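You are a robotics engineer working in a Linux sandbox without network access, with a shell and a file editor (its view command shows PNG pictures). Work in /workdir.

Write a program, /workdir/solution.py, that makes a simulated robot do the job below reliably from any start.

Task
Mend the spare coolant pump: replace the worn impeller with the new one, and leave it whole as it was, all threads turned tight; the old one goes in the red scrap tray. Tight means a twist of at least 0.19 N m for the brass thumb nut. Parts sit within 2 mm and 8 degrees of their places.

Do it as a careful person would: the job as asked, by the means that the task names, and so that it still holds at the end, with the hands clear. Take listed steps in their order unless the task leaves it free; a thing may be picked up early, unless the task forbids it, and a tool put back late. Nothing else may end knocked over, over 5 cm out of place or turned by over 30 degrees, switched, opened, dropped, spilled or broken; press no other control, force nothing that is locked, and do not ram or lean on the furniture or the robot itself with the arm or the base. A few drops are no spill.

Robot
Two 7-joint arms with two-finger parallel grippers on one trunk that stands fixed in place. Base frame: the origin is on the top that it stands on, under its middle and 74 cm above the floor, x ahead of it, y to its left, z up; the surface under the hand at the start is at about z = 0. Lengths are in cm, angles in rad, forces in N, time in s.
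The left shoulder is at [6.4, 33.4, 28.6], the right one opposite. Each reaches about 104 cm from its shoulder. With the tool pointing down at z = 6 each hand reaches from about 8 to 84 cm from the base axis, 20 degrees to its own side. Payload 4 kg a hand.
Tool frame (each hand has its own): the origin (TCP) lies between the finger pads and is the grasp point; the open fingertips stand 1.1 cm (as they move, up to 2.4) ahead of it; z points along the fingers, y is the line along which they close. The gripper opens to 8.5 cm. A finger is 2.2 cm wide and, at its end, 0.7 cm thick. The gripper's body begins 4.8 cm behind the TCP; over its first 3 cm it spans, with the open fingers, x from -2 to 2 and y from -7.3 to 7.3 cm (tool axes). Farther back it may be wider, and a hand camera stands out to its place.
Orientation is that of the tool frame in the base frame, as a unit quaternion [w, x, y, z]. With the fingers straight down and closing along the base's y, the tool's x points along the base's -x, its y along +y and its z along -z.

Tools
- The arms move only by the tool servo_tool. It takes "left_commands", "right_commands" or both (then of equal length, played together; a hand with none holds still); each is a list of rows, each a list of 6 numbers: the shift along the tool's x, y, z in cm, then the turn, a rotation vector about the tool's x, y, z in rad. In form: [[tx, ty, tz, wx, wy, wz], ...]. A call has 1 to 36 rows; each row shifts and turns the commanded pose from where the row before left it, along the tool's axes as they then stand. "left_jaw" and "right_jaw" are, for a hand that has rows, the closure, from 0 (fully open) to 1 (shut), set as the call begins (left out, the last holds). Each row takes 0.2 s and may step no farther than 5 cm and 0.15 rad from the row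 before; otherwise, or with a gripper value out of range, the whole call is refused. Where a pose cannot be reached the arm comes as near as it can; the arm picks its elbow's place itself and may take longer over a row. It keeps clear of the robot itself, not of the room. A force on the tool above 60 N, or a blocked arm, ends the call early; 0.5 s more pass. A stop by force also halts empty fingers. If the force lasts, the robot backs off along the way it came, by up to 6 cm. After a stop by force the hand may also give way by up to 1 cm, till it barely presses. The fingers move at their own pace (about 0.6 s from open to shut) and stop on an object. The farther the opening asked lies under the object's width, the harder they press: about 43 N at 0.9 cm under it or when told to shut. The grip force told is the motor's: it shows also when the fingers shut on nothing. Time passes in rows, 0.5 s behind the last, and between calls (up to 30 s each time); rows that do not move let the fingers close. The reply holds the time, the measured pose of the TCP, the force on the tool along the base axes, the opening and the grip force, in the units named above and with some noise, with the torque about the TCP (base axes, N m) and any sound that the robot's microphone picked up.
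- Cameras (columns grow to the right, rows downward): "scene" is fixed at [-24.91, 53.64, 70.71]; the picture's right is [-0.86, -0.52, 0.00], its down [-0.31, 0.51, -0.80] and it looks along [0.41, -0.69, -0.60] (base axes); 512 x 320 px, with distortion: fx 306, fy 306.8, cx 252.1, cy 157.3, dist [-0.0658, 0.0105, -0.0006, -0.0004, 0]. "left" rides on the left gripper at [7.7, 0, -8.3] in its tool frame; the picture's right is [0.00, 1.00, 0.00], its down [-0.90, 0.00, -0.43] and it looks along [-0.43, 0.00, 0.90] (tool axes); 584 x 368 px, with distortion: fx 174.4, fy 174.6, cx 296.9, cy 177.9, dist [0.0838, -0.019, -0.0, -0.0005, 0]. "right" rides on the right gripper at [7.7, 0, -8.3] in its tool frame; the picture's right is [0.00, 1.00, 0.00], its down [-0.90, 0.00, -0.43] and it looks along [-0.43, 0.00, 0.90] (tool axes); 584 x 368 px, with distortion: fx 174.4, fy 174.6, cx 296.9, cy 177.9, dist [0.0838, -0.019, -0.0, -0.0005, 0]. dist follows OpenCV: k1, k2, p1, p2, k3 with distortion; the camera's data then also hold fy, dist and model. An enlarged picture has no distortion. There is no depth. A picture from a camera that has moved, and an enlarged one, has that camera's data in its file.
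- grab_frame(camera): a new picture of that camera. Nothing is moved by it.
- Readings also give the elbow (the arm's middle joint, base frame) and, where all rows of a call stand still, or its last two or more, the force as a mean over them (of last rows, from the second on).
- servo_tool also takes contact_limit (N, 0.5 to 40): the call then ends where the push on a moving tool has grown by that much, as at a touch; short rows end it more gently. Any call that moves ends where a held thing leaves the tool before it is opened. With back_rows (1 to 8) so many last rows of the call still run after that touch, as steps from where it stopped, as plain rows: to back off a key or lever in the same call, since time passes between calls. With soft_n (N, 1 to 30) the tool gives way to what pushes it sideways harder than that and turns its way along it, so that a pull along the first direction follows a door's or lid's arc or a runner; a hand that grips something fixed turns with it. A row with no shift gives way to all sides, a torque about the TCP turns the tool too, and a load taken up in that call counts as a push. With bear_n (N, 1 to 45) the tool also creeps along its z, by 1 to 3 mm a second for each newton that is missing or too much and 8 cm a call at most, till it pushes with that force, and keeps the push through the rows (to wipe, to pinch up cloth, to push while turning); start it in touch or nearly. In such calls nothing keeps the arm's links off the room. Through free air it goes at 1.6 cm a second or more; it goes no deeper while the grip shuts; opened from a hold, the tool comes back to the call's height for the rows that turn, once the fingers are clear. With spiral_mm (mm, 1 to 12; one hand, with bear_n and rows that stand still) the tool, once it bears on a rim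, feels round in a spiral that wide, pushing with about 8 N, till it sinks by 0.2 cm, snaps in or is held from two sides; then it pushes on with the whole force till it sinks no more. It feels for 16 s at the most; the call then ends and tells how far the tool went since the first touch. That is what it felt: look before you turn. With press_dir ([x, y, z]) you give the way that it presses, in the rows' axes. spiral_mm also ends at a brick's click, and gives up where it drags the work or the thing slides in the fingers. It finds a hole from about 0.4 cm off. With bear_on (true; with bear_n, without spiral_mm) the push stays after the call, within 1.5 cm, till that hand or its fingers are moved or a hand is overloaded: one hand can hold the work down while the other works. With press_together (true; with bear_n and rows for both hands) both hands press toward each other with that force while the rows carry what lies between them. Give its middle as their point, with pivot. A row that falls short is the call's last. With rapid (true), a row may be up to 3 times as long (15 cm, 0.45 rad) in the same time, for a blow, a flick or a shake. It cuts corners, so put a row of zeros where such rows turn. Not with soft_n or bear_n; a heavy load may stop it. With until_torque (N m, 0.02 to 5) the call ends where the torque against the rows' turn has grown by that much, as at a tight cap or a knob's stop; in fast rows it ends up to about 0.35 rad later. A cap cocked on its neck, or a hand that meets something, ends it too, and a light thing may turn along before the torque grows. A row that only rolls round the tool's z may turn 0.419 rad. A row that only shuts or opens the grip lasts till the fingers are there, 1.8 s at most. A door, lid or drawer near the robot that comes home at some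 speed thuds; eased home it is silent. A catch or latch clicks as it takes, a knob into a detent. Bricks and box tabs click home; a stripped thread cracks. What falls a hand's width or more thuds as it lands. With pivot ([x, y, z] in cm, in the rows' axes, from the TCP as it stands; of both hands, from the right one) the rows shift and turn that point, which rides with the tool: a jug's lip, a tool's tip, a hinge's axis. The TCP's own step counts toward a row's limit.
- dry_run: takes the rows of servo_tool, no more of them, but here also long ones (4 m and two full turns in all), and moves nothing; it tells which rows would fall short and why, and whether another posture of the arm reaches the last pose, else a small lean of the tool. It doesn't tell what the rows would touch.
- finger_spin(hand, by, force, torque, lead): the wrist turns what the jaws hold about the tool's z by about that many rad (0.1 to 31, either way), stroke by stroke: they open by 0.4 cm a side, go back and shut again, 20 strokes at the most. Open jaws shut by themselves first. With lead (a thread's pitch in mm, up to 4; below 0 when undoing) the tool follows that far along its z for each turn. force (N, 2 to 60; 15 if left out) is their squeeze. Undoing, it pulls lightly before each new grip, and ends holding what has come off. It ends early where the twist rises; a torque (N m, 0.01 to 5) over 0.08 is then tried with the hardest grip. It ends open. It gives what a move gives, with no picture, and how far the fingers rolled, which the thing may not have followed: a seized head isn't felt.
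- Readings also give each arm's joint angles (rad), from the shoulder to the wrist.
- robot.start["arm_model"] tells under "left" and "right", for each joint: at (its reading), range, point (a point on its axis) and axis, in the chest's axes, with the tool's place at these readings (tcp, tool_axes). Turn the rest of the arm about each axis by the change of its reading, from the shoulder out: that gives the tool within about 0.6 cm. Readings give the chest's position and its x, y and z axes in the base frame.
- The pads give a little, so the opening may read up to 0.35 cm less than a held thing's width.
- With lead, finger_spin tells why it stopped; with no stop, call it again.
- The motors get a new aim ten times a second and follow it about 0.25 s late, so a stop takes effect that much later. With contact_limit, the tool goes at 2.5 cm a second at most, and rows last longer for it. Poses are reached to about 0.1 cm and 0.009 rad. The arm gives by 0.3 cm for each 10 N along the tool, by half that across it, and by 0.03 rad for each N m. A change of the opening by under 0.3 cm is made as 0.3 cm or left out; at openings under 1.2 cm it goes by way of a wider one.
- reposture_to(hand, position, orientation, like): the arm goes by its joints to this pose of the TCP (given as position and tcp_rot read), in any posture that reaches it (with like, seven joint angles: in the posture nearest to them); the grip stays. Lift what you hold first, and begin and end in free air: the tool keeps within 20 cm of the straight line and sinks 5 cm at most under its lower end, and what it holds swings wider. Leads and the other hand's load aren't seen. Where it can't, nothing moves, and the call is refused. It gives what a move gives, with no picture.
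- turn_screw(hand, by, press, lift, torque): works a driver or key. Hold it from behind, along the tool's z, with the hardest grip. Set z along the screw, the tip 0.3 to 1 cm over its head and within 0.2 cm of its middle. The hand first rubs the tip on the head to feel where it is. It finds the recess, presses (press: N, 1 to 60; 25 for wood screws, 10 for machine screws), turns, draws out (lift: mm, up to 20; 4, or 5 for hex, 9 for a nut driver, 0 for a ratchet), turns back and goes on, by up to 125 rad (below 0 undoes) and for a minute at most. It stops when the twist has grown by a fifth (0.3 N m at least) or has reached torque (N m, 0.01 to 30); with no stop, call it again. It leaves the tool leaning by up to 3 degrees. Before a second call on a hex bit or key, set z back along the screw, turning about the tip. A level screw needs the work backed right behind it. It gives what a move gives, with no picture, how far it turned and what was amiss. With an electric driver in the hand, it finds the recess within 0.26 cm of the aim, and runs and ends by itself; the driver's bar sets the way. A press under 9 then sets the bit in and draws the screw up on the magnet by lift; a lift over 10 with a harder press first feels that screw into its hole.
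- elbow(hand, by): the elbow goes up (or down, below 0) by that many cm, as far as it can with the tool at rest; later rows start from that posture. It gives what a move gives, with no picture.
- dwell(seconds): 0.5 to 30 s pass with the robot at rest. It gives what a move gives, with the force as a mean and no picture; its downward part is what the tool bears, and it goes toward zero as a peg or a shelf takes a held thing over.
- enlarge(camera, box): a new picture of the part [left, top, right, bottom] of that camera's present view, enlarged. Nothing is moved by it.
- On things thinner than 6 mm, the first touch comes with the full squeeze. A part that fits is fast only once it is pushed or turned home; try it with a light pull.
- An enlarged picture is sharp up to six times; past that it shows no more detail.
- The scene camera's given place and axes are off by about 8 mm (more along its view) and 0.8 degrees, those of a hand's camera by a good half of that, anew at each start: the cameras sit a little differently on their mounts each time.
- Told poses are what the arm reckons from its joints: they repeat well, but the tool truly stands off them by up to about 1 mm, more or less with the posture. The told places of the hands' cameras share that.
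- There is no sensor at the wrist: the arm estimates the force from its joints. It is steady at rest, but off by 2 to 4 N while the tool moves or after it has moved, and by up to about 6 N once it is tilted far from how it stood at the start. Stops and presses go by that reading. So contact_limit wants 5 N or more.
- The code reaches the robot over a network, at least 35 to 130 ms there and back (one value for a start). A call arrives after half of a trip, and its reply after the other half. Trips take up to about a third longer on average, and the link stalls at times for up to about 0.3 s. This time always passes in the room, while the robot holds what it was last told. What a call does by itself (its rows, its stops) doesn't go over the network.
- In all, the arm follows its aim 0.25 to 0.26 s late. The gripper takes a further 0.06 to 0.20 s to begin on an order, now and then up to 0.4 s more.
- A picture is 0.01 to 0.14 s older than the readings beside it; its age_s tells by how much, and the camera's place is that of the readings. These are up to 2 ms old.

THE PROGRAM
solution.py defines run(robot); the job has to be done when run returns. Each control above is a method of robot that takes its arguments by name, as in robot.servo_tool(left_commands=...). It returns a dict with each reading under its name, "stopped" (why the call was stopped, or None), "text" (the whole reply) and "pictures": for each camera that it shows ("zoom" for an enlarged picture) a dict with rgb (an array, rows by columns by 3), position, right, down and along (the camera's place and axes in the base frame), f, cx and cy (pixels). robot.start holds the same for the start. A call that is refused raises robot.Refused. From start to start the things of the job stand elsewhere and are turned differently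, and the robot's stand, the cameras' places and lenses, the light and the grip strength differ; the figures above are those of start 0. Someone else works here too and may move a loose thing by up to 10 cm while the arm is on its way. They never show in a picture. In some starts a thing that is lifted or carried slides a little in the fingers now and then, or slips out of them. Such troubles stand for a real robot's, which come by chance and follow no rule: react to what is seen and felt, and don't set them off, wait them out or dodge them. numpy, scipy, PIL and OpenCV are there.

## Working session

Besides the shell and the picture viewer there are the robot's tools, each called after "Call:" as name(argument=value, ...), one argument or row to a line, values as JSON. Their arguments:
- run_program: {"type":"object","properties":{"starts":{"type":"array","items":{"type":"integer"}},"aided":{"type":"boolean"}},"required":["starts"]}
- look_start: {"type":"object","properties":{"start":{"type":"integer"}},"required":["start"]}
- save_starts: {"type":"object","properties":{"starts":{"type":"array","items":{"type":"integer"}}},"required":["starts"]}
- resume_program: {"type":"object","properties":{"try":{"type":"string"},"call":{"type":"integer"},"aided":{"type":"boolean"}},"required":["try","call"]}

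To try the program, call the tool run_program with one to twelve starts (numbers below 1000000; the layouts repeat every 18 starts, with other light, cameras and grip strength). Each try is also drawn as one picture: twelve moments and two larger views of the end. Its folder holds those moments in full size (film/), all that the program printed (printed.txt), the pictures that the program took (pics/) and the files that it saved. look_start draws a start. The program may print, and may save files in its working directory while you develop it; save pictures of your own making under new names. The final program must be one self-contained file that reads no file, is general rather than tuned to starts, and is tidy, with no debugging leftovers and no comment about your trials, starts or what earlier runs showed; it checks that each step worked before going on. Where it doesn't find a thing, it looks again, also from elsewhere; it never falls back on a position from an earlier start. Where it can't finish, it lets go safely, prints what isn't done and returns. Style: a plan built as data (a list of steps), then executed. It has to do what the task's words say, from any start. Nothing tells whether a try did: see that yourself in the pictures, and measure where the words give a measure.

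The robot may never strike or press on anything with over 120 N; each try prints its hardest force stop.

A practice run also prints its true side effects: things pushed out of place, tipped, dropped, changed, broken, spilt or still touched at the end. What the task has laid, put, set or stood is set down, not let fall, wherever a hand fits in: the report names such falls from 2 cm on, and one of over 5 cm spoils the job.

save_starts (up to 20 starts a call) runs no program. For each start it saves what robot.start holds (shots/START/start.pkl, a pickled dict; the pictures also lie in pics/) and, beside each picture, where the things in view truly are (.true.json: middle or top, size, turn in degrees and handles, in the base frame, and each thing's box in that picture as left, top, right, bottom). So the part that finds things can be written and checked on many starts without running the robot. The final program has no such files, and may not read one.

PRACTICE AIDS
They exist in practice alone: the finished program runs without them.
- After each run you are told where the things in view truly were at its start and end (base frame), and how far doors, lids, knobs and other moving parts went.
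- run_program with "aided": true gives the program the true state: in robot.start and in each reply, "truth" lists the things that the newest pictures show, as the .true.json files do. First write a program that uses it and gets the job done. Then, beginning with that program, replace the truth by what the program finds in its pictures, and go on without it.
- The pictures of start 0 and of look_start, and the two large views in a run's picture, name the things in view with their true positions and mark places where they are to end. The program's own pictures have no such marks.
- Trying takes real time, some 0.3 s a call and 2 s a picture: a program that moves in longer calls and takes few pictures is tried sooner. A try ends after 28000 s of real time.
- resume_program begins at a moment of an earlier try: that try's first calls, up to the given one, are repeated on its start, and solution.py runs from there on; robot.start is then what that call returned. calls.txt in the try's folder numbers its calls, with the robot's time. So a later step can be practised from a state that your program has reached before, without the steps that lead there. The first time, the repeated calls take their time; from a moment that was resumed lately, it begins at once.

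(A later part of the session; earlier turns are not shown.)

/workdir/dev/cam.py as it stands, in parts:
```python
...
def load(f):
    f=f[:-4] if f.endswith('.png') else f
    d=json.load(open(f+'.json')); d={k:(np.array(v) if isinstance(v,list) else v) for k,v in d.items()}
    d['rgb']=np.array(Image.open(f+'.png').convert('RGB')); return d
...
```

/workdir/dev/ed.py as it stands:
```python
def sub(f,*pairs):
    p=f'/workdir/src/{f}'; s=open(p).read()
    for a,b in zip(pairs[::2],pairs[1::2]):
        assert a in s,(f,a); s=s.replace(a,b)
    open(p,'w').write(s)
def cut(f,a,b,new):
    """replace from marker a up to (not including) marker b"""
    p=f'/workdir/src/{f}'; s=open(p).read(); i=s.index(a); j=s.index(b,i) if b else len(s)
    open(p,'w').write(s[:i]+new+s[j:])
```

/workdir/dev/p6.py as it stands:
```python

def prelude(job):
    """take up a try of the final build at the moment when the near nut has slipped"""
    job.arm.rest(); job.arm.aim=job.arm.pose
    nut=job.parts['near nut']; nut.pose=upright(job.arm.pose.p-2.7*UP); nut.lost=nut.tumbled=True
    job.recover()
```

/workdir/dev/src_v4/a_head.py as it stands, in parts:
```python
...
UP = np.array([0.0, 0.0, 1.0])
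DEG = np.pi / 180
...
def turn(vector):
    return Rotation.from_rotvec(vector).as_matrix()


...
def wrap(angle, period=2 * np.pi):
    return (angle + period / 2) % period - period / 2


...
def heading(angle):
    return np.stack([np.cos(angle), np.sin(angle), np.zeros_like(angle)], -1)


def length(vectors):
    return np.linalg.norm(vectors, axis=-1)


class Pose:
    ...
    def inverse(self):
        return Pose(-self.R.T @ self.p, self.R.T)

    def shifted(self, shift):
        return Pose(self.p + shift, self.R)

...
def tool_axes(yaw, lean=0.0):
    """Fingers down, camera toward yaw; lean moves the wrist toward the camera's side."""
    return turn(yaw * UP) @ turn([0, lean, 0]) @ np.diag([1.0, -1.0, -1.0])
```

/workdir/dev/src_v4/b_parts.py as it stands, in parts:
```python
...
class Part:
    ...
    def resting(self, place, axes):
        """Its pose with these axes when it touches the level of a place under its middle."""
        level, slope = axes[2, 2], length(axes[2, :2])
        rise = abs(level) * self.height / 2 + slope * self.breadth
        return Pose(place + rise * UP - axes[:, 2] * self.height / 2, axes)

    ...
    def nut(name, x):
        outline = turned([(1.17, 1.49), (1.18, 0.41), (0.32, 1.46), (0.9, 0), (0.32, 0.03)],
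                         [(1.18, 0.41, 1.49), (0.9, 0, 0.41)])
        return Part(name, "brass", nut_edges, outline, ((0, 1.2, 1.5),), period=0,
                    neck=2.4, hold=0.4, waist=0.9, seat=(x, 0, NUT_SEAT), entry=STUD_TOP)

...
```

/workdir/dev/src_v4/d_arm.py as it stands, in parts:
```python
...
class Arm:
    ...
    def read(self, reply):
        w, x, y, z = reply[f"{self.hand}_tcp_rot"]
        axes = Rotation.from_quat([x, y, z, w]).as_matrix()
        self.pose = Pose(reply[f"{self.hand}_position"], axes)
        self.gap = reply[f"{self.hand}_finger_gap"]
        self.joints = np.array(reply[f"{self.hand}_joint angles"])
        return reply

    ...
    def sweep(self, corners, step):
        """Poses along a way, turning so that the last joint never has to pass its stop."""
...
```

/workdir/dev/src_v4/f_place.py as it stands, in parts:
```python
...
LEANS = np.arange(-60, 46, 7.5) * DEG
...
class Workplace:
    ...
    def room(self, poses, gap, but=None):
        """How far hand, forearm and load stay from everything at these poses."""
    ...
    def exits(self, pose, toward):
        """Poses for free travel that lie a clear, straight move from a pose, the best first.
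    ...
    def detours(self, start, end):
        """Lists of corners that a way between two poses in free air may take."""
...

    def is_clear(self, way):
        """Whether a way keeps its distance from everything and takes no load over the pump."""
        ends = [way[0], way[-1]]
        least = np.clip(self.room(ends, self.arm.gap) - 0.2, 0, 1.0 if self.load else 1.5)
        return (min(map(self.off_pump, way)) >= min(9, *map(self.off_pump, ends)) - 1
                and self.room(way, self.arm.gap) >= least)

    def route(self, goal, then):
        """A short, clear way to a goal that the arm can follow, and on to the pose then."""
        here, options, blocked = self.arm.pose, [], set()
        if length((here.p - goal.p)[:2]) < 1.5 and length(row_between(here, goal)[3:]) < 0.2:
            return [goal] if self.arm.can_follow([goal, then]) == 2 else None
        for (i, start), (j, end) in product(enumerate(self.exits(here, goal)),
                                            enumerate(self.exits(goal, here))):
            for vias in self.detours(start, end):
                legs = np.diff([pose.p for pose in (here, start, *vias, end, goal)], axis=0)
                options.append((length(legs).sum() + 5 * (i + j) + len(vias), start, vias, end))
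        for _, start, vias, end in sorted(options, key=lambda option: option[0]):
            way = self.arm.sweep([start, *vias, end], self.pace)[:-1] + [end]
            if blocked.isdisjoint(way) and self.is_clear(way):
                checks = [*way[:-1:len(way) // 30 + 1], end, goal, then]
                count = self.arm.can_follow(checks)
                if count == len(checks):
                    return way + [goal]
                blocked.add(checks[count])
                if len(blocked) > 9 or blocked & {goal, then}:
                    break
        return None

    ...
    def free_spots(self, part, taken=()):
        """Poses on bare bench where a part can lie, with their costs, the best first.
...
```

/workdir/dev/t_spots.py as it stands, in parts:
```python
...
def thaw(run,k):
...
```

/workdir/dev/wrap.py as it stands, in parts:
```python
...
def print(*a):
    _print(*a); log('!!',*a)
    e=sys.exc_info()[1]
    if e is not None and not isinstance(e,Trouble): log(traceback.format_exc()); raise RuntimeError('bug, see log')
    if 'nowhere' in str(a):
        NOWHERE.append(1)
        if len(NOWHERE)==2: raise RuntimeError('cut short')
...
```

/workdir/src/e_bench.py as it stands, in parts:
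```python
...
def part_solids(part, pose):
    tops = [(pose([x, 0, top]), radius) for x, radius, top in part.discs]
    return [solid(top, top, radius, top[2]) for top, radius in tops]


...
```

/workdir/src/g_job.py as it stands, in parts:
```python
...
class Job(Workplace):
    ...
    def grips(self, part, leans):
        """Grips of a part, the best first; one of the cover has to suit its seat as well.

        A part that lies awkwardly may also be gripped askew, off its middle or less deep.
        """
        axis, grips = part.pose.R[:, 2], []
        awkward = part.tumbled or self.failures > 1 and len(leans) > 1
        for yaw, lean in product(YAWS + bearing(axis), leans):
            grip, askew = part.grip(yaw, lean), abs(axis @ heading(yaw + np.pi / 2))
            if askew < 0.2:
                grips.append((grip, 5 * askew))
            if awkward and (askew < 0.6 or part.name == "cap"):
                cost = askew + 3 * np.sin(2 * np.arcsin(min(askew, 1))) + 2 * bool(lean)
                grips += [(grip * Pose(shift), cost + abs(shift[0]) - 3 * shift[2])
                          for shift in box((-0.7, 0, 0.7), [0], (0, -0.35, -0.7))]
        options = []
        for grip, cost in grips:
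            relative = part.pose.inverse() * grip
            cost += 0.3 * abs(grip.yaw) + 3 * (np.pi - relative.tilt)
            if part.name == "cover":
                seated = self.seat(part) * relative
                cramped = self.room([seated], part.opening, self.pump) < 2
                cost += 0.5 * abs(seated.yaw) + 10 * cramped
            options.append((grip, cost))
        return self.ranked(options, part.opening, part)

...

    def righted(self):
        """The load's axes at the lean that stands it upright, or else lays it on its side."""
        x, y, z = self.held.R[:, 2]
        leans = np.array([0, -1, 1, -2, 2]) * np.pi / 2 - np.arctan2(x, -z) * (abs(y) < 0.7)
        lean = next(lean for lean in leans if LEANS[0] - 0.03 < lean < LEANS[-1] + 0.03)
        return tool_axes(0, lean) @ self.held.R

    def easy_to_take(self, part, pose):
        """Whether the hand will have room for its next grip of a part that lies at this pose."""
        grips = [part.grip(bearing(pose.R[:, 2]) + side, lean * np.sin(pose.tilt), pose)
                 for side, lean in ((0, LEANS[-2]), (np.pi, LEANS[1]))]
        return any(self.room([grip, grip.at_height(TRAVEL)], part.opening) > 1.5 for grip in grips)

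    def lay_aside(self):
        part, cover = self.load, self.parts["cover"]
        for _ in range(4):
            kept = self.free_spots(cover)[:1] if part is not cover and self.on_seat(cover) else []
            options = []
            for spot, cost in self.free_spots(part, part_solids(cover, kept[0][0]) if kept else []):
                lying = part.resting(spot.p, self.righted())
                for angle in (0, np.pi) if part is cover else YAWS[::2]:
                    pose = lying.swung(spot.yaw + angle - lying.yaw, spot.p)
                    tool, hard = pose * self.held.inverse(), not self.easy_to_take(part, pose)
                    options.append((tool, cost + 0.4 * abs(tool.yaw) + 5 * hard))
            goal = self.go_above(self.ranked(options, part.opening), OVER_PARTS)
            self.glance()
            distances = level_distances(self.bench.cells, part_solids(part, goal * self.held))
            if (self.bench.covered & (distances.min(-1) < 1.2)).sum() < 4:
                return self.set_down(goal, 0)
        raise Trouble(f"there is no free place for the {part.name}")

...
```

Call:
run_program(
  starts=[0,1,2,3,4,6,7,9,10,11,14,17],
  aided=true,
)

```text
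start 0: the program ran to its end; ended at 934 s after 465 calls; force stops 0; side effects: none; picture: runs/045_start0/film.png
truly, at the start (base frame, cm): new impeller middle [15.1, -25.6, 1.3], turned 58.0 degrees; pump cover middle [11.2, -10.0, 12.7], turned -90.0 degrees; brass thumb nut middle [11.2, -4.2, 12.5], turned -90.0 degrees; brass thumb nut middle [11.2, -15.8, 12.5], turned -90.0 degrees; red scrap tray top [9.3, 17.2, 0.4], turned -83.0 degrees; leaflet middle [41.6, -38.2, 13.3], turned -105.0 degrees
truly, at the end (base frame, cm): pump cover middle [11.2, -10.1, 12.7], turned -90.0 degrees; brass thumb nut middle [11.2, -4.2, 12.4], turned -17.0 degrees; brass thumb nut middle [11.2, -15.8, 12.4], turned 64.0 degrees; worn impeller middle [9.6, 17.5, 1.7], turned -150.0 degrees; red scrap tray top [9.3, 17.2, 0.4], turned -83.0 degrees; red scrap tray middle [9.3, 17.2, 1.5], turned -83.0 degrees
INJECT far nut [ 9.1  1.4 14.4]
unscrew the far nut: the far nut slipped out of the fingers
INJECT cap [ 5.3  7.6 13.5]
pull off the shaft cap: the cap slipped out of the fingers
INJECT cap [ 1.6  2.2 14.3]
put on the shaft cap: the cap slipped out of the fingers
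done

start 1: the program ran to its end; ended at 517 s after 256 calls; force stops 0; side effects: none; picture: runs/045_start1/film.png
truly, at the start (base frame, cm): new impeller middle [2.1, 21.5, 1.3], turned 20.0 degrees; pump cover middle [13.8, 15.0, 12.7], turned 90.0 degrees; brass thumb nut middle [13.8, 9.2, 12.5], turned 90.0 degrees; brass thumb nut middle [13.8, 20.8, 12.5], turned 90.0 degrees; red scrap tray top [11.3, -17.0, 0.4], turned 120.0 degrees; red scrap tray middle [11.3, -17.0, 1.5], turned 120.0 degrees
truly, at the end (base frame, cm): new impeller middle [2.1, 21.5, 1.3], turned 20.0 degrees; pump cover middle [13.8, 15.0, 12.7], turned 90.0 degrees; white shaft cap middle [13.8, 15.0, 12.6], turned 90.0 degrees; brass thumb nut middle [25.4, 7.4, 0.8], turned -36.0 degrees; brass thumb nut middle [-12.9, 48.4, 1.3], turned -24.0 degrees; red scrap tray top [11.3, -17.0, 0.4], turned 120.0 degrees; red scrap tray middle [11.3, -17.0, 1.5], turned 120.0 degrees; leaflet middle [-21.6, 35.4, 13.3], turned 99.0 degrees
INJECT near nut [-6.   8.   9.9]
unscrew the near nut: the near nut slipped out of the fingers
INJECT far nut [ 6.9 -4.8 14.4]
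unscrew the far nut: the far nut slipped out of the fingers
unscrew the far nut: the far nut is nowhere to be seen
unscrew the far nut: the far nut is nowhere to be seen
DEV STOP cut short

start 2: the program ran to its end; ended at 1036 s after 493 calls; force stops 0; side effects: none; picture: runs/045_start2/film.png
truly, at the start (base frame, cm): new impeller middle [17.1, 23.7, 1.3], turned -57.0 degrees; pump cover middle [13.8, 5.0, 12.7], turned 90.0 degrees; brass thumb nut middle [13.8, -0.8, 12.5], turned 90.0 degrees; brass thumb nut middle [13.8, 10.8, 12.5], turned 90.0 degrees; red scrap tray top [6.5, -16.7, 0.4], turned 55.0 degrees
truly, at the end (base frame, cm): new impeller middle [13.8, 5.0, 10.6], turned -90.0 degrees; pump cover middle [13.8, 5.1, 12.7], turned 90.0 degrees; white shaft cap middle [13.8, 5.0, 12.6], turned 90.0 degrees; brass thumb nut middle [13.8, -0.8, 12.4], turned -80.0 degrees; brass thumb nut middle [13.8, 10.8, 12.4], turned -147.0 degrees; worn impeller middle [6.4, -16.5, 1.7], turned 15.0 degrees; red scrap tray top [6.4, -16.8, 0.4], turned 55.0 degrees; red scrap tray middle [6.4, -16.8, 1.5], turned 55.0 degrees
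INJECT far nut [ 5.9 -0.1 14.3]
unscrew the far nut: the far nut slipped out of the fingers
INJECT cap [ 8.9 -6.8 10.3]
pull off the shaft cap: the cap slipped out of the fingers
INJECT worn impeller [-16.    5.4  10.8]
put the worn impeller in the scrap tray: the worn impeller slipped out of the fingers
done

start 3: the program ran to its end; ended at 374 s after 143 calls; force stops 0; side effects: pump nut is still touched; picture: runs/045_start3/film.png
truly, at the start (base frame, cm): new impeller middle [25.8, -10.8, 1.3], turned 50.0 degrees; pump cover middle [11.2, -10.0, 12.7], turned -90.0 degrees; brass thumb nut middle [11.2, -4.2, 12.5], turned -90.0 degrees; brass thumb nut middle [11.2, -15.8, 12.5], turned -90.0 degrees; red scrap tray top [21.3, 13.5, 0.4], turned -96.0 degrees; leaflet middle [32.9, -43.3, 13.3], turned -88.0 degrees
truly, at the end (base frame, cm): new impeller middle [25.8, -10.8, 1.3], turned 50.0 degrees; pump cover middle [11.2, -10.0, 12.7], turned -90.0 degrees; white shaft cap middle [11.2, -10.0, 12.6], turned -90.0 degrees; brass thumb nut middle [21.0, 0.0, 0.8], turned 72.0 degrees; brass thumb nut middle [1.2, -17.1, 7.8], turned 147.0 degrees; red scrap tray top [21.3, 13.5, 0.4], turned -96.0 degrees; red scrap tray middle [21.3, 13.5, 1.5], turned -96.0 degrees; leaflet middle [32.9, -43.3, 13.3], turned -88.0 degrees
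INJECT far nut [ 9.  -4.7 12. ]
unscrew the far nut: the far nut slipped out of the fingers
unscrew the far nut: the arm finds no way there
unscrew the far nut: the arm finds no way there
unscrew the far nut: the arm finds no way there
unscrew the far nut: the arm finds no way there
unscrew the far nut: the arm finds no way there
unscrew the far nut: the arm finds no way there
unscrew the far nut: the arm finds no way there
GAVE UP at 5

start 4: the program ran to its end; ended at 950 s after 434 calls; force stops 0; side effects: none; picture: runs/045_start4/film.png
truly, at the start (base frame, cm): new impeller middle [15.6, -26.3, 1.3], turned 104.0 degrees; pump cover middle [11.2, -10.0, 12.7], turned -90.0 degrees; brass thumb nut middle [11.2, -4.2, 12.5], turned -90.0 degrees; brass thumb nut middle [11.2, -15.8, 12.5], turned -90.0 degrees; red scrap tray top [24.3, 10.6, 0.4], turned -114.0 degrees; leaflet middle [42.0, -31.5, 13.3], turned -110.0 degrees
truly, at the end (base frame, cm): new impeller middle [11.2, -10.0, 10.6], turned 89.0 degrees; pump cover middle [11.2, -10.0, 12.7], turned -90.0 degrees; white shaft cap middle [11.2, -10.0, 12.6], turned -45.0 degrees; brass thumb nut middle [11.2, -4.2, 12.4], turned -38.0 degrees; brass thumb nut middle [11.2, -15.8, 12.4], turned -15.0 degrees; worn impeller middle [24.3, 10.4, 1.7], turned 101.0 degrees; red scrap tray top [24.3, 10.5, 0.4], turned -114.0 degrees; red scrap tray middle [24.3, 10.5, 1.5], turned -114.0 degrees; leaflet middle [42.0, -31.5, 13.3], turned -110.0 degrees
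INJECT cap [-4.1 13.3 11.2]
pull off the shaft cap: the cap slipped out of the fingers
INJECT worn impeller [-16.5  11.2   9.2]
put the worn impeller in the scrap tray: the worn impeller slipped out of the fingers
INJECT new impeller [12.8  3.6 10.5]
fit the new impeller: the new impeller slipped out of the fingers
done

start 6: the program ran to its end; ended at 1157 s after 613 calls; force stops 0; side effects: none; picture: runs/045_start6/film.png
truly, at the start (base frame, cm): new impeller middle [19.4, 39.4, 1.3], turned -81.0 degrees; pump cover middle [8.8, 10.0, 12.7], turned 90.0 degrees; brass thumb nut middle [8.8, 4.2, 12.5], turned 90.0 degrees; brass thumb nut middle [8.8, 15.8, 12.5], turned 90.0 degrees; red scrap tray top [6.4, -15.1, 0.4], turned 101.0 degrees
truly, at the end (base frame, cm): new impeller middle [8.8, 10.0, 10.6], turned -1.0 degrees; pump cover middle [8.8, 10.0, 12.7], turned 90.0 degrees; white shaft cap middle [8.8, 10.0, 12.6], turned 105.0 degrees; brass thumb nut middle [8.8, 4.2, 12.4], turned 13.0 degrees; brass thumb nut middle [8.8, 15.8, 12.4], turned 124.0 degrees; worn impeller middle [6.7, -14.7, 1.7], turned -39.0 degrees; red scrap tray top [6.4, -15.1, 0.4], turned 101.0 degrees; red scrap tray middle [6.4, -15.1, 1.5], turned 101.0 degrees
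INJECT worn impeller [-16.4   1.2  11.2]
put the worn impeller in the scrap tray: the worn impeller slipped out of the fingers
INJECT new impeller [-2.3 -5.3 14.5]
fit the new impeller: the new impeller slipped out of the fingers
INJECT far nut [10.  -5.5  9.6]
screw the far nut tight: the far nut slipped out of the fingers
done

start 7: the program ran to its end; ended at 1179 s after 581 calls; force stops 0; side effects: worn impeller was dropped, not set down; picture: runs/045_start7/film.png
truly, at the start (base frame, cm): new impeller middle [16.5, -4.8, 1.3], turned -36.0 degrees; pump cover middle [8.8, 10.0, 12.7], turned 90.0 degrees; brass thumb nut middle [8.8, 4.2, 12.5], turned 90.0 degrees; brass thumb nut middle [8.8, 15.8, 12.5], turned 90.0 degrees; red scrap tray top [1.0, -16.2, 0.4], turned 59.0 degrees
truly, at the end (base frame, cm): new impeller middle [8.8, 10.0, 10.6], turned 0.0 degrees; pump cover middle [8.8, 10.1, 12.7], turned 90.0 degrees; white shaft cap middle [8.8, 10.0, 12.6], turned -59.0 degrees; brass thumb nut middle [8.8, 4.2, 12.4], turned 33.0 degrees; brass thumb nut middle [8.8, 15.8, 12.4], turned 74.0 degrees; worn impeller middle [1.0, -16.2, 1.7], turned -155.0 degrees; red scrap tray top [1.0, -16.2, 0.4], turned 59.0 degrees; red scrap tray middle [1.0, -16.2, 1.5], turned 59.0 degrees
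INJECT cover [ 8.2  9.1 14.4]
lift off the cover: the cover slipped out of the fingers
INJECT worn impeller [-22.8   6.3  15. ]
put the worn impeller in the scrap tray: the worn impeller slipped out of the fingers
INJECT new impeller [-10.4  -5.3  12.8]
fit the new impeller: the new impeller slipped out of the fingers
screw the far nut tight: the far nut has shifted in the fingers
done

start 9: the program ran to its end; ended at 1077 s after 509 calls; force stops 0; side effects: none; picture: runs/045_start9/film.png
truly, at the start (base frame, cm): new impeller middle [7.5, -23.2, 1.3], turned 144.0 degrees; pump cover middle [11.2, -10.0, 12.7], turned -90.0 degrees; brass thumb nut middle [11.2, -4.2, 12.5], turned -90.0 degrees; brass thumb nut middle [11.2, -15.8, 12.5], turned -90.0 degrees; leaflet middle [30.8, -41.3, 13.3], turned -99.0 degrees
truly, at the end (base frame, cm): pump cover middle [11.2, -10.1, 12.7], turned -90.0 degrees; brass thumb nut middle [11.2, -4.2, 12.4], turned 81.0 degrees; worn impeller middle [18.6, 15.0, 1.7], turned -90.0 degrees; red scrap tray top [17.6, 15.3, 0.4], turned -111.0 degrees; red scrap tray middle [17.6, 15.3, 1.5], turned -111.0 degrees; leaflet middle [30.8, -41.3, 13.3], turned -99.0 degrees
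INJECT near nut [-14.1  10.3   9.6]
unscrew the near nut: the near nut slipped out of the fingers
INJECT near nut [-6.9  9.9 11.5]
screw the near nut tight: the near nut slipped out of the fingers
done

start 10: the program ran to its end; ended at 503 s after 296 calls; force stops 0; side effects: pump cover on the floor; picture: runs/045_start10/film.png
truly, at the start (base frame, cm): new impeller middle [17.7, 32.1, 1.3], turned 112.0 degrees; pump cover middle [13.8, 15.0, 12.7], turned 90.0 degrees; brass thumb nut middle [13.8, 9.2, 12.5], turned 90.0 degrees; red scrap tray top [4.3, -16.3, 0.4], turned 78.0 degrees
truly, at the end (base frame, cm): new impeller middle [17.7, 32.1, 1.3], turned 112.0 degrees; pump cover middle [56.1, 8.6, -72.2], turned -85.0 degrees; white shaft cap middle [13.8, 15.0, 12.6], turned 90.0 degrees; brass thumb nut middle [24.0, 6.0, 0.8], turned 32.0 degrees; brass thumb nut middle [18.8, 24.0, 0.8], turned -84.0 degrees; worn impeller middle [13.8, 15.0, 10.6], turned 90.0 degrees; red scrap tray top [4.3, -16.3, 0.4], turned 78.0 degrees
INJECT far nut [ 6.9 -6.1 14.5]
unscrew the far nut: the far nut slipped out of the fingers
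INJECT cover [-0.8 -0.4 14.4]
lift off the cover: the cover slipped out of the fingers
lift off the cover: the cover is nowhere to be seen
lift off the cover: the cover is nowhere to be seen
DEV STOP cut short

start 11: the program ran to its end; ended at 1006 s after 494 calls; force stops 0; side effects: none; picture: runs/045_start11/film.png
truly, at the start (base frame, cm): new impeller middle [20.8, 19.9, 1.3], turned -108.0 degrees; pump cover middle [13.8, 5.0, 12.7], turned 90.0 degrees; brass thumb nut middle [13.8, -0.8, 12.5], turned 90.0 degrees; brass thumb nut middle [13.8, 10.8, 12.5], turned 90.0 degrees; red scrap tray top [11.4, -13.2, 0.4], turned 92.0 degrees
truly, at the end (base frame, cm): new impeller middle [13.8, 5.0, 10.6], turned -90.0 degrees; pump cover middle [13.8, 5.0, 12.7], turned 90.0 degrees; white shaft cap middle [13.8, 5.0, 12.6], turned -159.0 degrees; brass thumb nut middle [13.8, -0.8, 12.4], turned 72.0 degrees; brass thumb nut middle [13.8, 10.8, 12.4], turned 104.0 degrees; worn impeller middle [11.4, -12.8, 1.7], turned 153.0 degrees; red scrap tray top [11.4, -13.2, 0.4], turned 92.0 degrees; red scrap tray middle [11.4, -13.2, 1.5], turned 92.0 degrees; leaflet middle [-12.2, 32.3, 13.3], turned 92.0 degrees
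INJECT far nut [ 7.5 -1.1 14.3]
unscrew the far nut: the far nut slipped out of the fingers
unscrew the far nut: the fingers did not close on the far nut
INJECT cap [ 4.4 -6.7 14.6]
pull off the shaft cap: the cap slipped out of the fingers
INJECT new impeller [10.1 -4.8 13.7]
fit the new impeller: the new impeller slipped out of the fingers
done

start 14: the program ran to its end; ended at 607 s after 344 calls; force stops 0; side effects: pump cover is still touched; picture: runs/045_start14/film.png
truly, at the start (base frame, cm): new impeller middle [18.2, 22.9, 1.3], turned 50.0 degrees; pump cover middle [13.8, 5.0, 12.7], turned 90.0 degrees; brass thumb nut middle [13.8, -0.8, 12.5], turned 90.0 degrees; red scrap tray top [20.3, -15.5, 0.4], turned 93.0 degrees; red scrap tray middle [20.3, -15.5, 1.5], turned 93.0 degrees
truly, at the end (base frame, cm): new impeller middle [18.2, 22.9, 1.3], turned 49.0 degrees; pump cover middle [0.7, 8.6, 2.3], turned 110.0 degrees; white shaft cap middle [13.8, 5.0, 12.6], turned 90.0 degrees; brass thumb nut middle [24.1, -3.0, 0.8], turned 12.0 degrees; brass thumb nut middle [21.1, 16.5, 0.8], turned -86.0 degrees; worn impeller middle [13.8, 5.0, 10.6], turned 90.0 degrees; red scrap tray top [20.3, -15.5, 0.4], turned 93.0 degrees
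INJECT far nut [ 9.1 -2.2 13.8]
unscrew the far nut: the far nut slipped out of the fingers
INJECT cover [ 0.   0.1 14.4]
lift off the cover: the cover slipped out of the fingers
lift off the cover: the cover is nowhere to be seen
lift off the cover: the cover is nowhere to be seen
DEV STOP cut short

start 17: the program ran to its end; ended at 533 s after 255 calls; force stops 0; side effects: pump nut on the floor; picture: runs/045_start17/film.png
truly, at the start (base frame, cm): new impeller middle [17.5, 19.6, 1.3], turned 158.0 degrees; pump cover middle [13.8, 5.0, 12.7], turned 90.0 degrees; brass thumb nut middle [13.8, -0.8, 12.5], turned 90.0 degrees; brass thumb nut middle [13.8, 10.8, 12.5], turned 90.0 degrees; red scrap tray top [17.8, -18.5, 0.4], turned 72.0 degrees; red scrap tray middle [17.8, -18.5, 1.5], turned 72.0 degrees
truly, at the end (base frame, cm): new impeller middle [17.5, 19.6, 1.3], turned 158.0 degrees; pump cover middle [13.8, 5.0, 12.7], turned 90.0 degrees; brass thumb nut middle [22.5, -6.0, 0.8], turned 71.0 degrees; red scrap tray top [17.8, -18.5, 0.4], turned 72.0 degrees; red scrap tray middle [17.8, -18.5, 1.5], turned 72.0 degrees; leaflet middle [-16.7, 30.4, 13.3], turned 109.0 degrees
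INJECT far nut [ 7.8  0.3 14.4]
unscrew the far nut: the far nut slipped out of the fingers
unscrew the far nut: the far nut slipped out of the fingers
unscrew the far nut: the far nut is nowhere to be seen
unscrew the far nut: the far nut is nowhere to be seen
DEV STOP cut short
```

```bash
cd /workdir; cp dev/final_v4.py solution.py; f(){ grep -v "enlarge\|grab_frame" runs/$1/log.txt | sed 's/  */ /g; s/ servo//' | grep -A$3 "$2" | head -$3 | cut -c1-165; }; f 045_start3 'INJECT far' 42; echo ....; f 045_start7 'INJECT worn' 42
```

```text
!! INJECT far nut [ 9. -4.7 12. ]
 #116 t292.8 l 2 [ 4.54 -19.09 12.33] y11.4 t0.4 F [-2.1 1.3 -0.3] g 3.43 0 e61 ['heard: thud']
 #117 t294.1 l 1 [ 4.59 -19.1 12.33] y11.4 t0.3 F [-2.3 0.5 0.3] g 0.0 35 e61 
!! unscrew the far nut: the far nut slipped out of the fingers
 #118 t295.1 l 1 [ 4.59 -19.1 12.33] y11.4 t0.3 F [-2.2 0.4 0.5] g 1.29 0 e61 
 #119 t298.0 l 11 [ 4.68 -19.13 17.31] y11.4 t0.2 F [-1.8 0. -1.4] g 1.29 0 e63 
 #121 t299.8 l 3 [ 4.42 -19.19 27. ] y-0.2 t0.3 F [-1.9 2.5 -1.3] g 1.29 0 e65 
 any 1 far nut [ 1.35 -17.2 1.23] t2 sup 0.82
 #126 t305.2 l 8 [ 1.07 -17.02 9.46] y-0.1 t0.2 F [-2. 1.8 0. ] g 1.29 0 e61 
 #130 t311.7 l 21 [ 1.02 -17.03 9.46] y-89.9 t0.3 F [-0.3 0.6 -0.2] g 1.29 0 e61 
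 any 2 far nut [ 1.2 -17.2 0.85] t177 sup 0.87
 examine far nut [ 1.08 -17.06 0.5 ] -> [ 1.2 -17.2 0.85] t177 b-41 true [([21.0, 0.0, 0.8], 72.0, 0), ([1.1, -17.2, 0.8], 148.0, 180)]
 #134 t332.1 l 21 [ 0.65 -17.84 6.78] y-130.7 t37.6 F [-0.7 1. 1.4] g 3.67 0 e44 
 #135 t334.5 l 9 [ 0.58 -17.86 2.87] y-130.5 t37.5 F [-0.5 -0.1 0.7] g 3.67 0 e42 
 #136 t335.8 l 1 [ 0.57 -17.85 2.86] y-130.6 t37.6 F [-1.1 -0.3 0.4] g 2.5 46 e42 
 #137 t337.1 l 3 [ 0.59 -17.88 3.85] y-130.6 t37.6 F [-0.9 -0.3 0.4] g 2.5 46 e43 
!! unscrew the far nut: the arm finds no way there
 #138 t343.4 l 3 [ 0.59 -17.86 4.87] y-130.6 t37.6 F [-0.3 -1. -1.2] g 2.5 46 e43 
!! unscrew the far nut: the arm finds no way there
 #139 t349.7 l 3 [ 0.61 -17.81 5.91] y-130.6 t37.6 F [ 0.4 -0.9 -3. ] g 2.5 45 e44 
!! unscrew the far nut: the arm finds no way there
 #140 t355.7 l 3 [ 0.62 -17.83 6.89] y-130.5 t37.4 F [-0.5 0.2 -0.1] g 2.5 46 e44 
!! unscrew the far nut: the arm finds no way there
 #141 t361.7 l 3 [ 0.62 -17.83 7.92] y-130.5 t37.4 F [-1.3 0.2 0.5] g 2.5 46 e45 
!! unscrew the far nut: the arm finds no way there
 #142 t368.3 l 3 [ 0.63 -17.82 8.86] y-130.7 t37.5 F [-1.3 1.1 -0.4] g 2.5 46 e45 
!! unscrew the far nut: the arm finds no way there
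 #143 t374.3 l 3 [ 0.64 -17.79 9.91] y-130.5 t37.4 F [-0.5 0. -0.5] g 2.5 46 e46 
!! unscrew the far nut: the arm finds no way there
!! GAVE UP at 5
....
!! INJECT worn impeller [-22.8 6.3 15. ]
 #202 t424.5 r 2 [ 1.85 -14.74 19.06] y7.0 t0.8 F [ 0.2 0.2 -0.9] g 3.2 0 e70 ['heard: thud']
 #203 t425.7 r 1 [ 1.85 -14.73 19.06] y7.0 t0.8 F [-0.2 0.1 -0.6] g 0.0 36 e70 
!! put the worn impeller in the scrap tray: the worn impeller slipped out of the fingers
 #204 t426.8 r 1 [ 1.85 -14.73 19.06] y7.0 t0.8 F [ 0.2 0. -0.5] g 1.27 0 e70 
 #205 t429.4 r 10 [ 1.92 -14.77 24.09] y6.9 t0.8 F [-0.5 -0.5 0. ] g 1.27 0 e70 
 #207 t430.5 r 1 [ 1.83 -14.78 27.01] y0.2 t0.5 F [ 0.3 -1.6 -1. ] g 1.27 0 e69 
 locate impeller_edges [ 2.08 -14.79 1.17] y89.9 t2.7 sup 0.86 d [ 0.04 -0. 0.42]
 any 1 worn impeller [ 2.15 -14.79 2.51] t3 sup 0.85
 #212 t437.1 r 7 [ 5.9 -11.81 12.08] y0.2 t0.4 F [-0.5 -0.8 0.7] g 1.27 0 e70 
 #216 t442.9 r 19 [ 5.95 -11.85 12.1 ] y90.0 t0.1 F [-0.7 -1.9 -0.6] g 1.27 0 e70 
 locate impeller_edges [ 2.06 -14.79 0.38] y89.0 t0.9 sup 0.69 d [-0.03 0. -0.1 ]
 any 2 worn impeller [ 2.08 -14.8 1.68] t1 sup 0.70
 examine worn impeller [ 2.34 -14.79 0.87] -> [ 2.08 -14.8 1.68] t1 b-25 true [([2.1, -14.7, 1.7], 90.0, 0)]
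 #220 t462.6 r 15 [ 2.54 -14.62 8.59] y34.8 t22.3 F [-0.6 0. -1.2] g 3.48 0 e67 
 #221 t464.9 r 9 [ 2.47 -14.53 4.64] y34.8 t22.3 F [-1.4 -0.3 0.1] g 3.48 0 e64 
 #222 t466.1 r 1 [ 2.5 -14.49 4.63] y34.7 t22.8 F [-1.1 -0.5 -0.7] g 2.16 44 e64 
 #223 t467.3 r 3 [ 2.53 -14.5 5.69] y34.7 t22.8 F [-0.2 -0.5 -2.1] g 2.16 44 e65 
 carry worn impeller 5 (-25,7,1) (-25,6,6) rows 1
 #225 t469.0 r 3 [ 2.99 -14.82 10.52] y29.9 t22.5 F [ 0.6 -0.2 -2.8] g 2.16 44 e68 
 locate tray_edges [ 1.01 -16.24 0.01] y58.7 t0.1 sup 0.94 d [-2.93 -2.41 0.01]
 carry worn impeller 24 (-25,6,6) (-30,7,17) (-30,7,17) (-30,7,17) (-30,6,17) (-30,6,17) (-30,6,17) (-30,6,17) (-30,6,17) (-30,6,17) (-30,6,17) (-30,6,17) (-30,6,17)
 #228 t477.1 r 30 [ 0.52 -15.98 10.47] y150.0 t22.5 F [-0.1 -1.2 -4. ] g 2.16 44 e68 
 locate tray_edges [ 0.91 -16.17 -0.03] y58.5 t0.1 sup 0.91 d [ 2.06 -1.16 -0.03]
 carry worn impeller 1 (-26,8,6) (-26,8,5) rows 1
 #231 t478.7 r 1 [ 0.57 -16.02 9.45] y150.0 t22.5 F [-0.1 -1.9 -2. ] g 2.16 44 e67 
 #232 t484.3 r 26 [ 0.61 -16.02 4.61] y150.0 t22.4 F [-0.8 -0.9 -1.2] g 2.16 44 e64 ['stopped in row 25 (right hand): the force on the tool changed by as much as was
 #233 t485.3 r 1 [ 0.61 -16.02 4.61] y150.0 t22.5 F [-0.3 -0.9 -1.4] g 3.51 0 e64 
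 #234 t486.4 r 3 [ 0.66 -16.06 8.67] y150.0 t22.5 F [ 0.4 -0.5 -2.5] g 3.51 0 e67 
 #236 t492.6 r 26 [ 0.66 -15.99 26.95] y0.0 t0.2 F [ 0.6 -1.1 -1.4] g 3.51 0 e69 
 locate tray_edges [ 1.02 -16.21 -0.01] y58.4 t0.0 sup 1.00 d [-0.59 -0.27 -0.01]
 #239 t494.4 r 1 [ 1.07 -16.26 27.01] y0.0 t0.3 F [-0.4 -0.2 -1.9] g 3.51 0 e69 
 locate impeller_edges [ 1. -16.29 1.18] y-156.2 t2.6 sup 0.80 d [0.04 0. 0.42]
 any 1 worn impeller [ 1.06 -16.29 2.49] t3 sup 0.81
 #244 t501.4 r 8 [10.68 -8.2 15.5 ] y0.1 t0.1 F [ 0.2 -0.7 -0.7] g 3.51 0 e70 
 #248 t506.8 r 17 [10.55 -8.14 15.41] y89.9 t0.3 F [-0.9 -0.5 0.5] g 3.51 0 e70 
 locate impeller_edges [ 1.26 -18.66 0.21] y172.4 t49.1 sup 0.32 d [-0.25 -0.29 -0.12]
 any 2 worn impeller [ 2.06 -17.99 1.15] t49 sup 0.34
 examine worn impeller [ 1.19 -16.25 0.87] -> None true [([1.0, -16.2, 1.7], -155.0, 0)]
 locate impeller_edges [ 1.78 -14.85 0.51] y164.9 t28.8 sup 0.34 d [0.08 0.04 0.09]
 any 1 worn impeller [ 2.22 -14.33 1.72] t29 sup 0.37
 examine worn impeller [ 1.85 -16.07 0.87] -> None true [([1.0, -16.2, 1.7], -155.0, 0)]
```

```bash
cd /workdir; cat > /tmp/r3.py <<'E'
exec(open('/workdir/dev/t_spots.py').read().split("if __name__")[0])
job=thaw('045_start3',5); nut=job.parts['far nut']; A=job.arm
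nut.pose=nut.resting(np.array([1.2,-17.2,0.1]),turn(177*DEG*heading(np.array(49*DEG)))); nut.tumbled=True; nut.lost=False; job.failures=2
G=job.grips(nut,LEANS); print(len(G))
g=min(G,key=lambda g:length(g.p-[0.57,-17.85,2.86])+abs(wrap(g.yaw+130.6*DEG))); print(g.p,g.yaw/DEG,g.tilt/DEG)
job.load,job.held=nut,g.inverse()*nut.pose; A.pose=g.shifted(UP); A.gap=2.5; A.can_follow=lambda p:len(p)
def go(poses,above,gap=None):
    print('goals',len(poses))
    for pose in poses[:3]:
        goal=pose.shifted(above*UP); S=job.exits(A.pose,goal); E=job.exits(goal,A.pose); print(goal.p,len(S),len(E),bool(job.route(goal,pose)))
        for s in S[-2:]:
            for vias in job.detours(s,E[-1]):
                way=A.sweep([s,*vias,E[-1]],job.pace); print('  ',s.p,len(vias),'off %.1f room %.1f'%(min(map(job.off_pump,way)),job.room(way,A.gap)))
        raise SystemExit
job.go_above=go; job.lay_aside()
E
python3 /tmp/r3.py; f(){ grep -v "enlarge\|grab_frame" runs/$1/log.txt | sed 's/  */ /g; s/ servo//' | grep -B3 -A$3 "$2" | head -$3 | cut -c1-165; }; f 045_start10 'INJECT cover' 12; echo ...; f 045_start14 'INJECT cover' 34
```

```text
946
[  0.624 -17.874   2.917] -131.0 142.5
goals 3
[ 36.122 -12.998   6.887] 4 6 False
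   [  1.15  -12.902  21.   ] 0 off 0.7 room -0.8
   [  1.15  -12.902  21.   ] 1 off 0.6 room -inf
   [  1.15  -12.902  21.   ] 1 off 1.5 room -0.0
   [  1.15  -12.902  21.   ] 1 off 3.8 room 0.8
   [  1.15  -12.902  21.   ] 2 off 3.7 room -inf
   [  1.15  -12.902  21.   ] 2 off 0.7 room -inf
   [  1.15  -12.902  21.   ] 1 off 1.8 room 0.7
   [  1.15  -12.902  21.   ] 1 off 0.9 room -inf
   [  1.15  -12.902  21.   ] 1 off 1.3 room -3.1
   [  1.15  -12.902  21.   ] 1 off 1.8 room -1.8
   [ 1.886 -5.941 21.   ] 0 off 5.2 room 0.2
   [ 1.886 -5.941 21.   ] 1 off 3.8 room -inf
   [ 1.886 -5.941 21.   ] 1 off 5.7 room 0.8
   [ 1.886 -5.941 21.   ] 1 off 7.3 room 1.0
   [ 1.886 -5.941 21.   ] 2 off 7.3 room -inf
   [ 1.886 -5.941 21.   ] 2 off 5.2 room -inf
   [ 1.886 -5.941 21.   ] 1 off 7.4 room 1.0
   [ 1.886 -5.941 21.   ] 1 off 6.8 room -inf
   [ 1.886 -5.941 21.   ] 1 off 3.2 room -3.1
   [ 1.886 -5.941 21.   ] 1 off 2.2 room -1.8
 held True [ 0.07 -0.01 3.59] y-90.0 t0.2 true [([13.8, 15.0, 16.2], 90.0, 0)]
 carry cover 24 (0,-0,14) (-12,-4,14) (-18,-6,5) rows 8
 #150 t330.7 r 1 [14.15 14.14 18. ] y-0.2 t0.2 F [-1. 2.4 -0.9] g 3.76 48 e65 
!! INJECT cover [-0.8 -0.4 14.4]
 #151 t332.2 r 5 [17.95 2.24 16.4 ] y4.9 t0.3 F [-1.3 0.4 1.4] g 4.83 0 e68 ['heard: thud']
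 #152 t333.6 r 1 [17.92 2.31 16.44] y4.9 t0.2 F [-1.7 0.6 0.4] g 0.0 34 e68 
!! lift off the cover: the cover slipped out of the fingers
 #153 t334.6 r 1 [17.92 2.31 16.44] y4.9 t0.2 F [-1.7 0.6 0.4] g 1.28 0 e68 
 #154 t337.3 r 11 [17.95 2.3 21.53] y4.9 t0.2 F [-2. 2.5 -0.6] g 1.28 0 e69 
 #156 t338.5 r 2 [17.99 2.39 27.07] y0.0 t0.2 F [-0.5 -0.4 -1.2] g 1.28 0 e70 
 locate cover_edges [15.3 12.17 3.53] y62.4 t25.4 sup 0.29 d [0.17 0.03 0.2 ]
 any 1 cover [16.07 11.93 5.23] t25 sup 0.29
...
 held True [ 0. -0.01 3.57] y-89.9 t0.2 true [([13.7, 5.0, 16.2], 90.0, 0)]
 carry cover 23 (-0,0,14) (8,9,14) (11,12,5) rows 7
 #190 t438.6 r 1 [13.75 5.01 17.99] y-0.0 t0.2 F [ 0.2 -0.5 -2.1] g 3.76 48 e68 
!! INJECT cover [ 0. 0.1 14.4]
 #191 t440.3 r 5 [ 4.07 13.82 16.09] y-6.1 t0.2 F [1.3 0.2 0.5] g 4.83 0 e64 
 #192 t441.5 r 1 [ 4.08 13.8 16.09] y-6.1 t0.2 F [1.5 0.1 0.5] g 0.0 40 e64 
!! lift off the cover: the cover slipped out of the fingers
 #193 t442.4 r 1 [ 4.08 13.8 16.09] y-6.1 t0.2 F [1.4 0.2 0.4] g 1.28 0 e64 
 #194 t445.2 r 11 [ 4.08 13.79 21.14] y-6.1 t0.2 F [ 1.7 -0.2 0.2] g 1.28 0 e66 
 #196 t446.4 r 2 [ 4.16 13.8 27.09] y0.1 t0.0 F [ 1.1 -0.5 0.2] g 1.28 0 e67 
 locate cover_edges [0.15 3.83 8.61] y72.3 t20.1 sup 0.32 d [-0.07 -0.08 0.26]
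 any 1 cover [ 0.71 4.08 10.3 ] t20 sup 0.30
 examine cover [ 1.45 3.3 12.8 ] -> None true [([0.7, 8.6, 2.3], 110.0, 161)]
 locate cover_edges [-12.41 13.84 0.52] y108.9 t47.9 sup 0.28 d [-0.02 0.14 -0.26]
 any 1 cover [-11.16 13.39 1.71] t48 sup 0.28
 examine cover [-11.69 11.9 1.2 ] -> None true [([0.7, 8.6, 2.3], 110.0, 161)]
 locate cover_edges [-16.04 37.32 1.98] y79.5 t35.6 sup 0.24 d [-0.35 0.34 -0.2 ]
 any 1 cover [-15.11 36.88 3.42] t36 sup 0.24
 examine cover [-15.29 36.8 1.2 ] -> None true [([0.7, 8.6, 2.3], 110.0, 161)]
 locate cover_edges [ 8.87 -29.19 2.6 ] y-0.4 t48.4 sup 0.11 d [0.18 0.25 0.18]
 any 1 cover [ 8.94 -27.71 3.91] t48 sup 0.10
 examine cover [ 5.43 -32.79 1.2 ] -> None true [([0.7, 8.6, 2.3], 110.0, 161)]
 #207 t462.3 r 25 [ 4.12 13.86 27.01] y164.8 t0.3 F [1.3 0.6 0.9] g 1.28 0 e62 
 locate cover_edges [-11.81 12.58 2.41] y126.2 t15.7 sup 0.28 d [-0.09 -0.26 -0.17]
 any 1 cover [-11.33 12.4 4.12] t16 sup 0.27
 examine cover [-12.91 12.7 1.2 ] -> None true [([0.7, 8.6, 2.3], 110.0, 161)]
 #212 t468.3 r 13 [ 4.11 -4.13 27.04] y90.2 t0.2 F [1.5 2.1 1.1] g 1.28 0 e71 
 #215 t471.6 r 11 [ 4.04 18.79 26.93] y150.1 t0.3 F [ 2.5 -1.6 2.4] g 1.28 0 e60 
 locate cover_edges [11.28 3.93 0.64] y53.0 t42.9 sup 0.34 d [ 0.42 -0.25 -0.4 ]
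 any 1 cover [10.76 5.01 1.91] t43 sup 0.36
 examine cover [10.95 7.3 1.2 ] -> None true [([0.7, 8.6, 2.3], 110.0, 161)]
 #220 t479.3 r 23 [22.01 4.02 41.95] y0.1 t0.3 F [0.9 0.1 0.9] g 1.28 0 e69 
 locate cover_edges [10.08 5.52 11.22] y64.4 t27.3 sup 0.22 d [ 0.29 -0.26 0.36]
 any 1 cover [10.91 5.27 12.91] t27 sup 0.23
```

```bash
cd /workdir; python3 - <<'E'
exec(open('/workdir/dev/ed.py').read())
cut('f_place.py','    def is_clear(self, way):','    def route(self','''    def is_clear(self, way):
        """Whether a way keeps its distance from everything and takes no load over the pump.

        After repeated failures a closer way will do.
        """
        ends, leeway = [way[0], way[-1]], max(0, self.failures - 1)
        distance = (1.0 if self.load else 1.5) - 0.1 * leeway
        least = np.clip(self.room(ends, self.arm.gap) - 0.2, 0, distance)
        return (min(map(self.off_pump, way)) >= min(9, *map(self.off_pump, ends)) - 1 - 2 * leeway
                and self.room(way, self.arm.gap) >= least)

''')
cut('g_job.py','    def righted(self):','    def easy_to_take','''    def attitudes(self):
        """The load's axes at the leans for laying it down, the most upright first."""
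        x, y, z = self.held.R[:, 2]
        leans = np.array([0, -1, 1, -2, 2]) * np.pi / 2 - np.arctan2(x, -z) * (abs(y) < 0.7)
        leans = leans[(leans > LEANS[0] - 0.03) & (leans < LEANS[-1] + 0.03)]
        return [tool_axes(0, lean) @ self.held.R for lean in leans[:1 + self.load.toppled]]

''')
sub('g_job.py','''            options = []
            for spot, cost in self.free_spots(part, part_solids(cover, kept[0][0]) if kept else []):
                lying = part.resting(spot.p, self.righted())
''','''            spots = self.free_spots(part, part_solids(cover, kept[0][0]) if kept else [])
            options = []
            for (spot, cost), (rank, axes) in product(spots, enumerate(self.attitudes())):
                lying = part.resting(spot.p, axes)
''','cost + 0.4 * abs(tool.yaw) + 5 * hard))','cost + 0.4 * abs(tool.yaw) + 5 * hard + 20 * rank))')
E
sed -i "s/job.parts\['near nut'\]/job.parts[WHICH]/" dev/p6.py; (cat dev/p6.py; echo "WHICH='far nut'") > /tmp/p6b.py; python3 dev/build.py resume 045_start3 5 6 /tmp/p6b.py
```

```text
call 82
```

Call:
resume_program(
  try="045_start3",
  call=117,
  aided=true,
)

```text
start 3: the program ran to its end; ended at 530 s after 143 calls; force stops 0; side effects: none; picture: runs/046_start3/film.png
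truly, at the start (base frame, cm): new impeller middle [25.8, -10.8, 1.3], turned 50.0 degrees; pump cover middle [11.2, -10.0, 12.7], turned -90.0 degrees; brass thumb nut middle [11.2, -4.2, 12.5], turned -90.0 degrees; brass thumb nut middle [11.2, -15.8, 12.5], turned -90.0 degrees; red scrap tray top [21.3, 13.5, 0.4], turned -96.0 degrees; leaflet middle [32.9, -43.3, 13.3], turned -88.0 degrees
truly, at the end (base frame, cm): new impeller middle [25.8, -10.8, 1.3], turned 50.0 degrees; pump cover middle [11.2, -10.0, 12.7], turned -90.0 degrees; brass thumb nut middle [21.0, 0.0, 0.8], turned 72.0 degrees; brass thumb nut middle [35.7, -15.3, 1.2], turned 143.0 degrees; leaflet middle [32.9, -43.3, 13.3], turned -88.0 degrees
unscrew the far nut: the far nut is nowhere to be seen
unscrew the far nut: the far nut is nowhere to be seen
DEV STOP cut short
```

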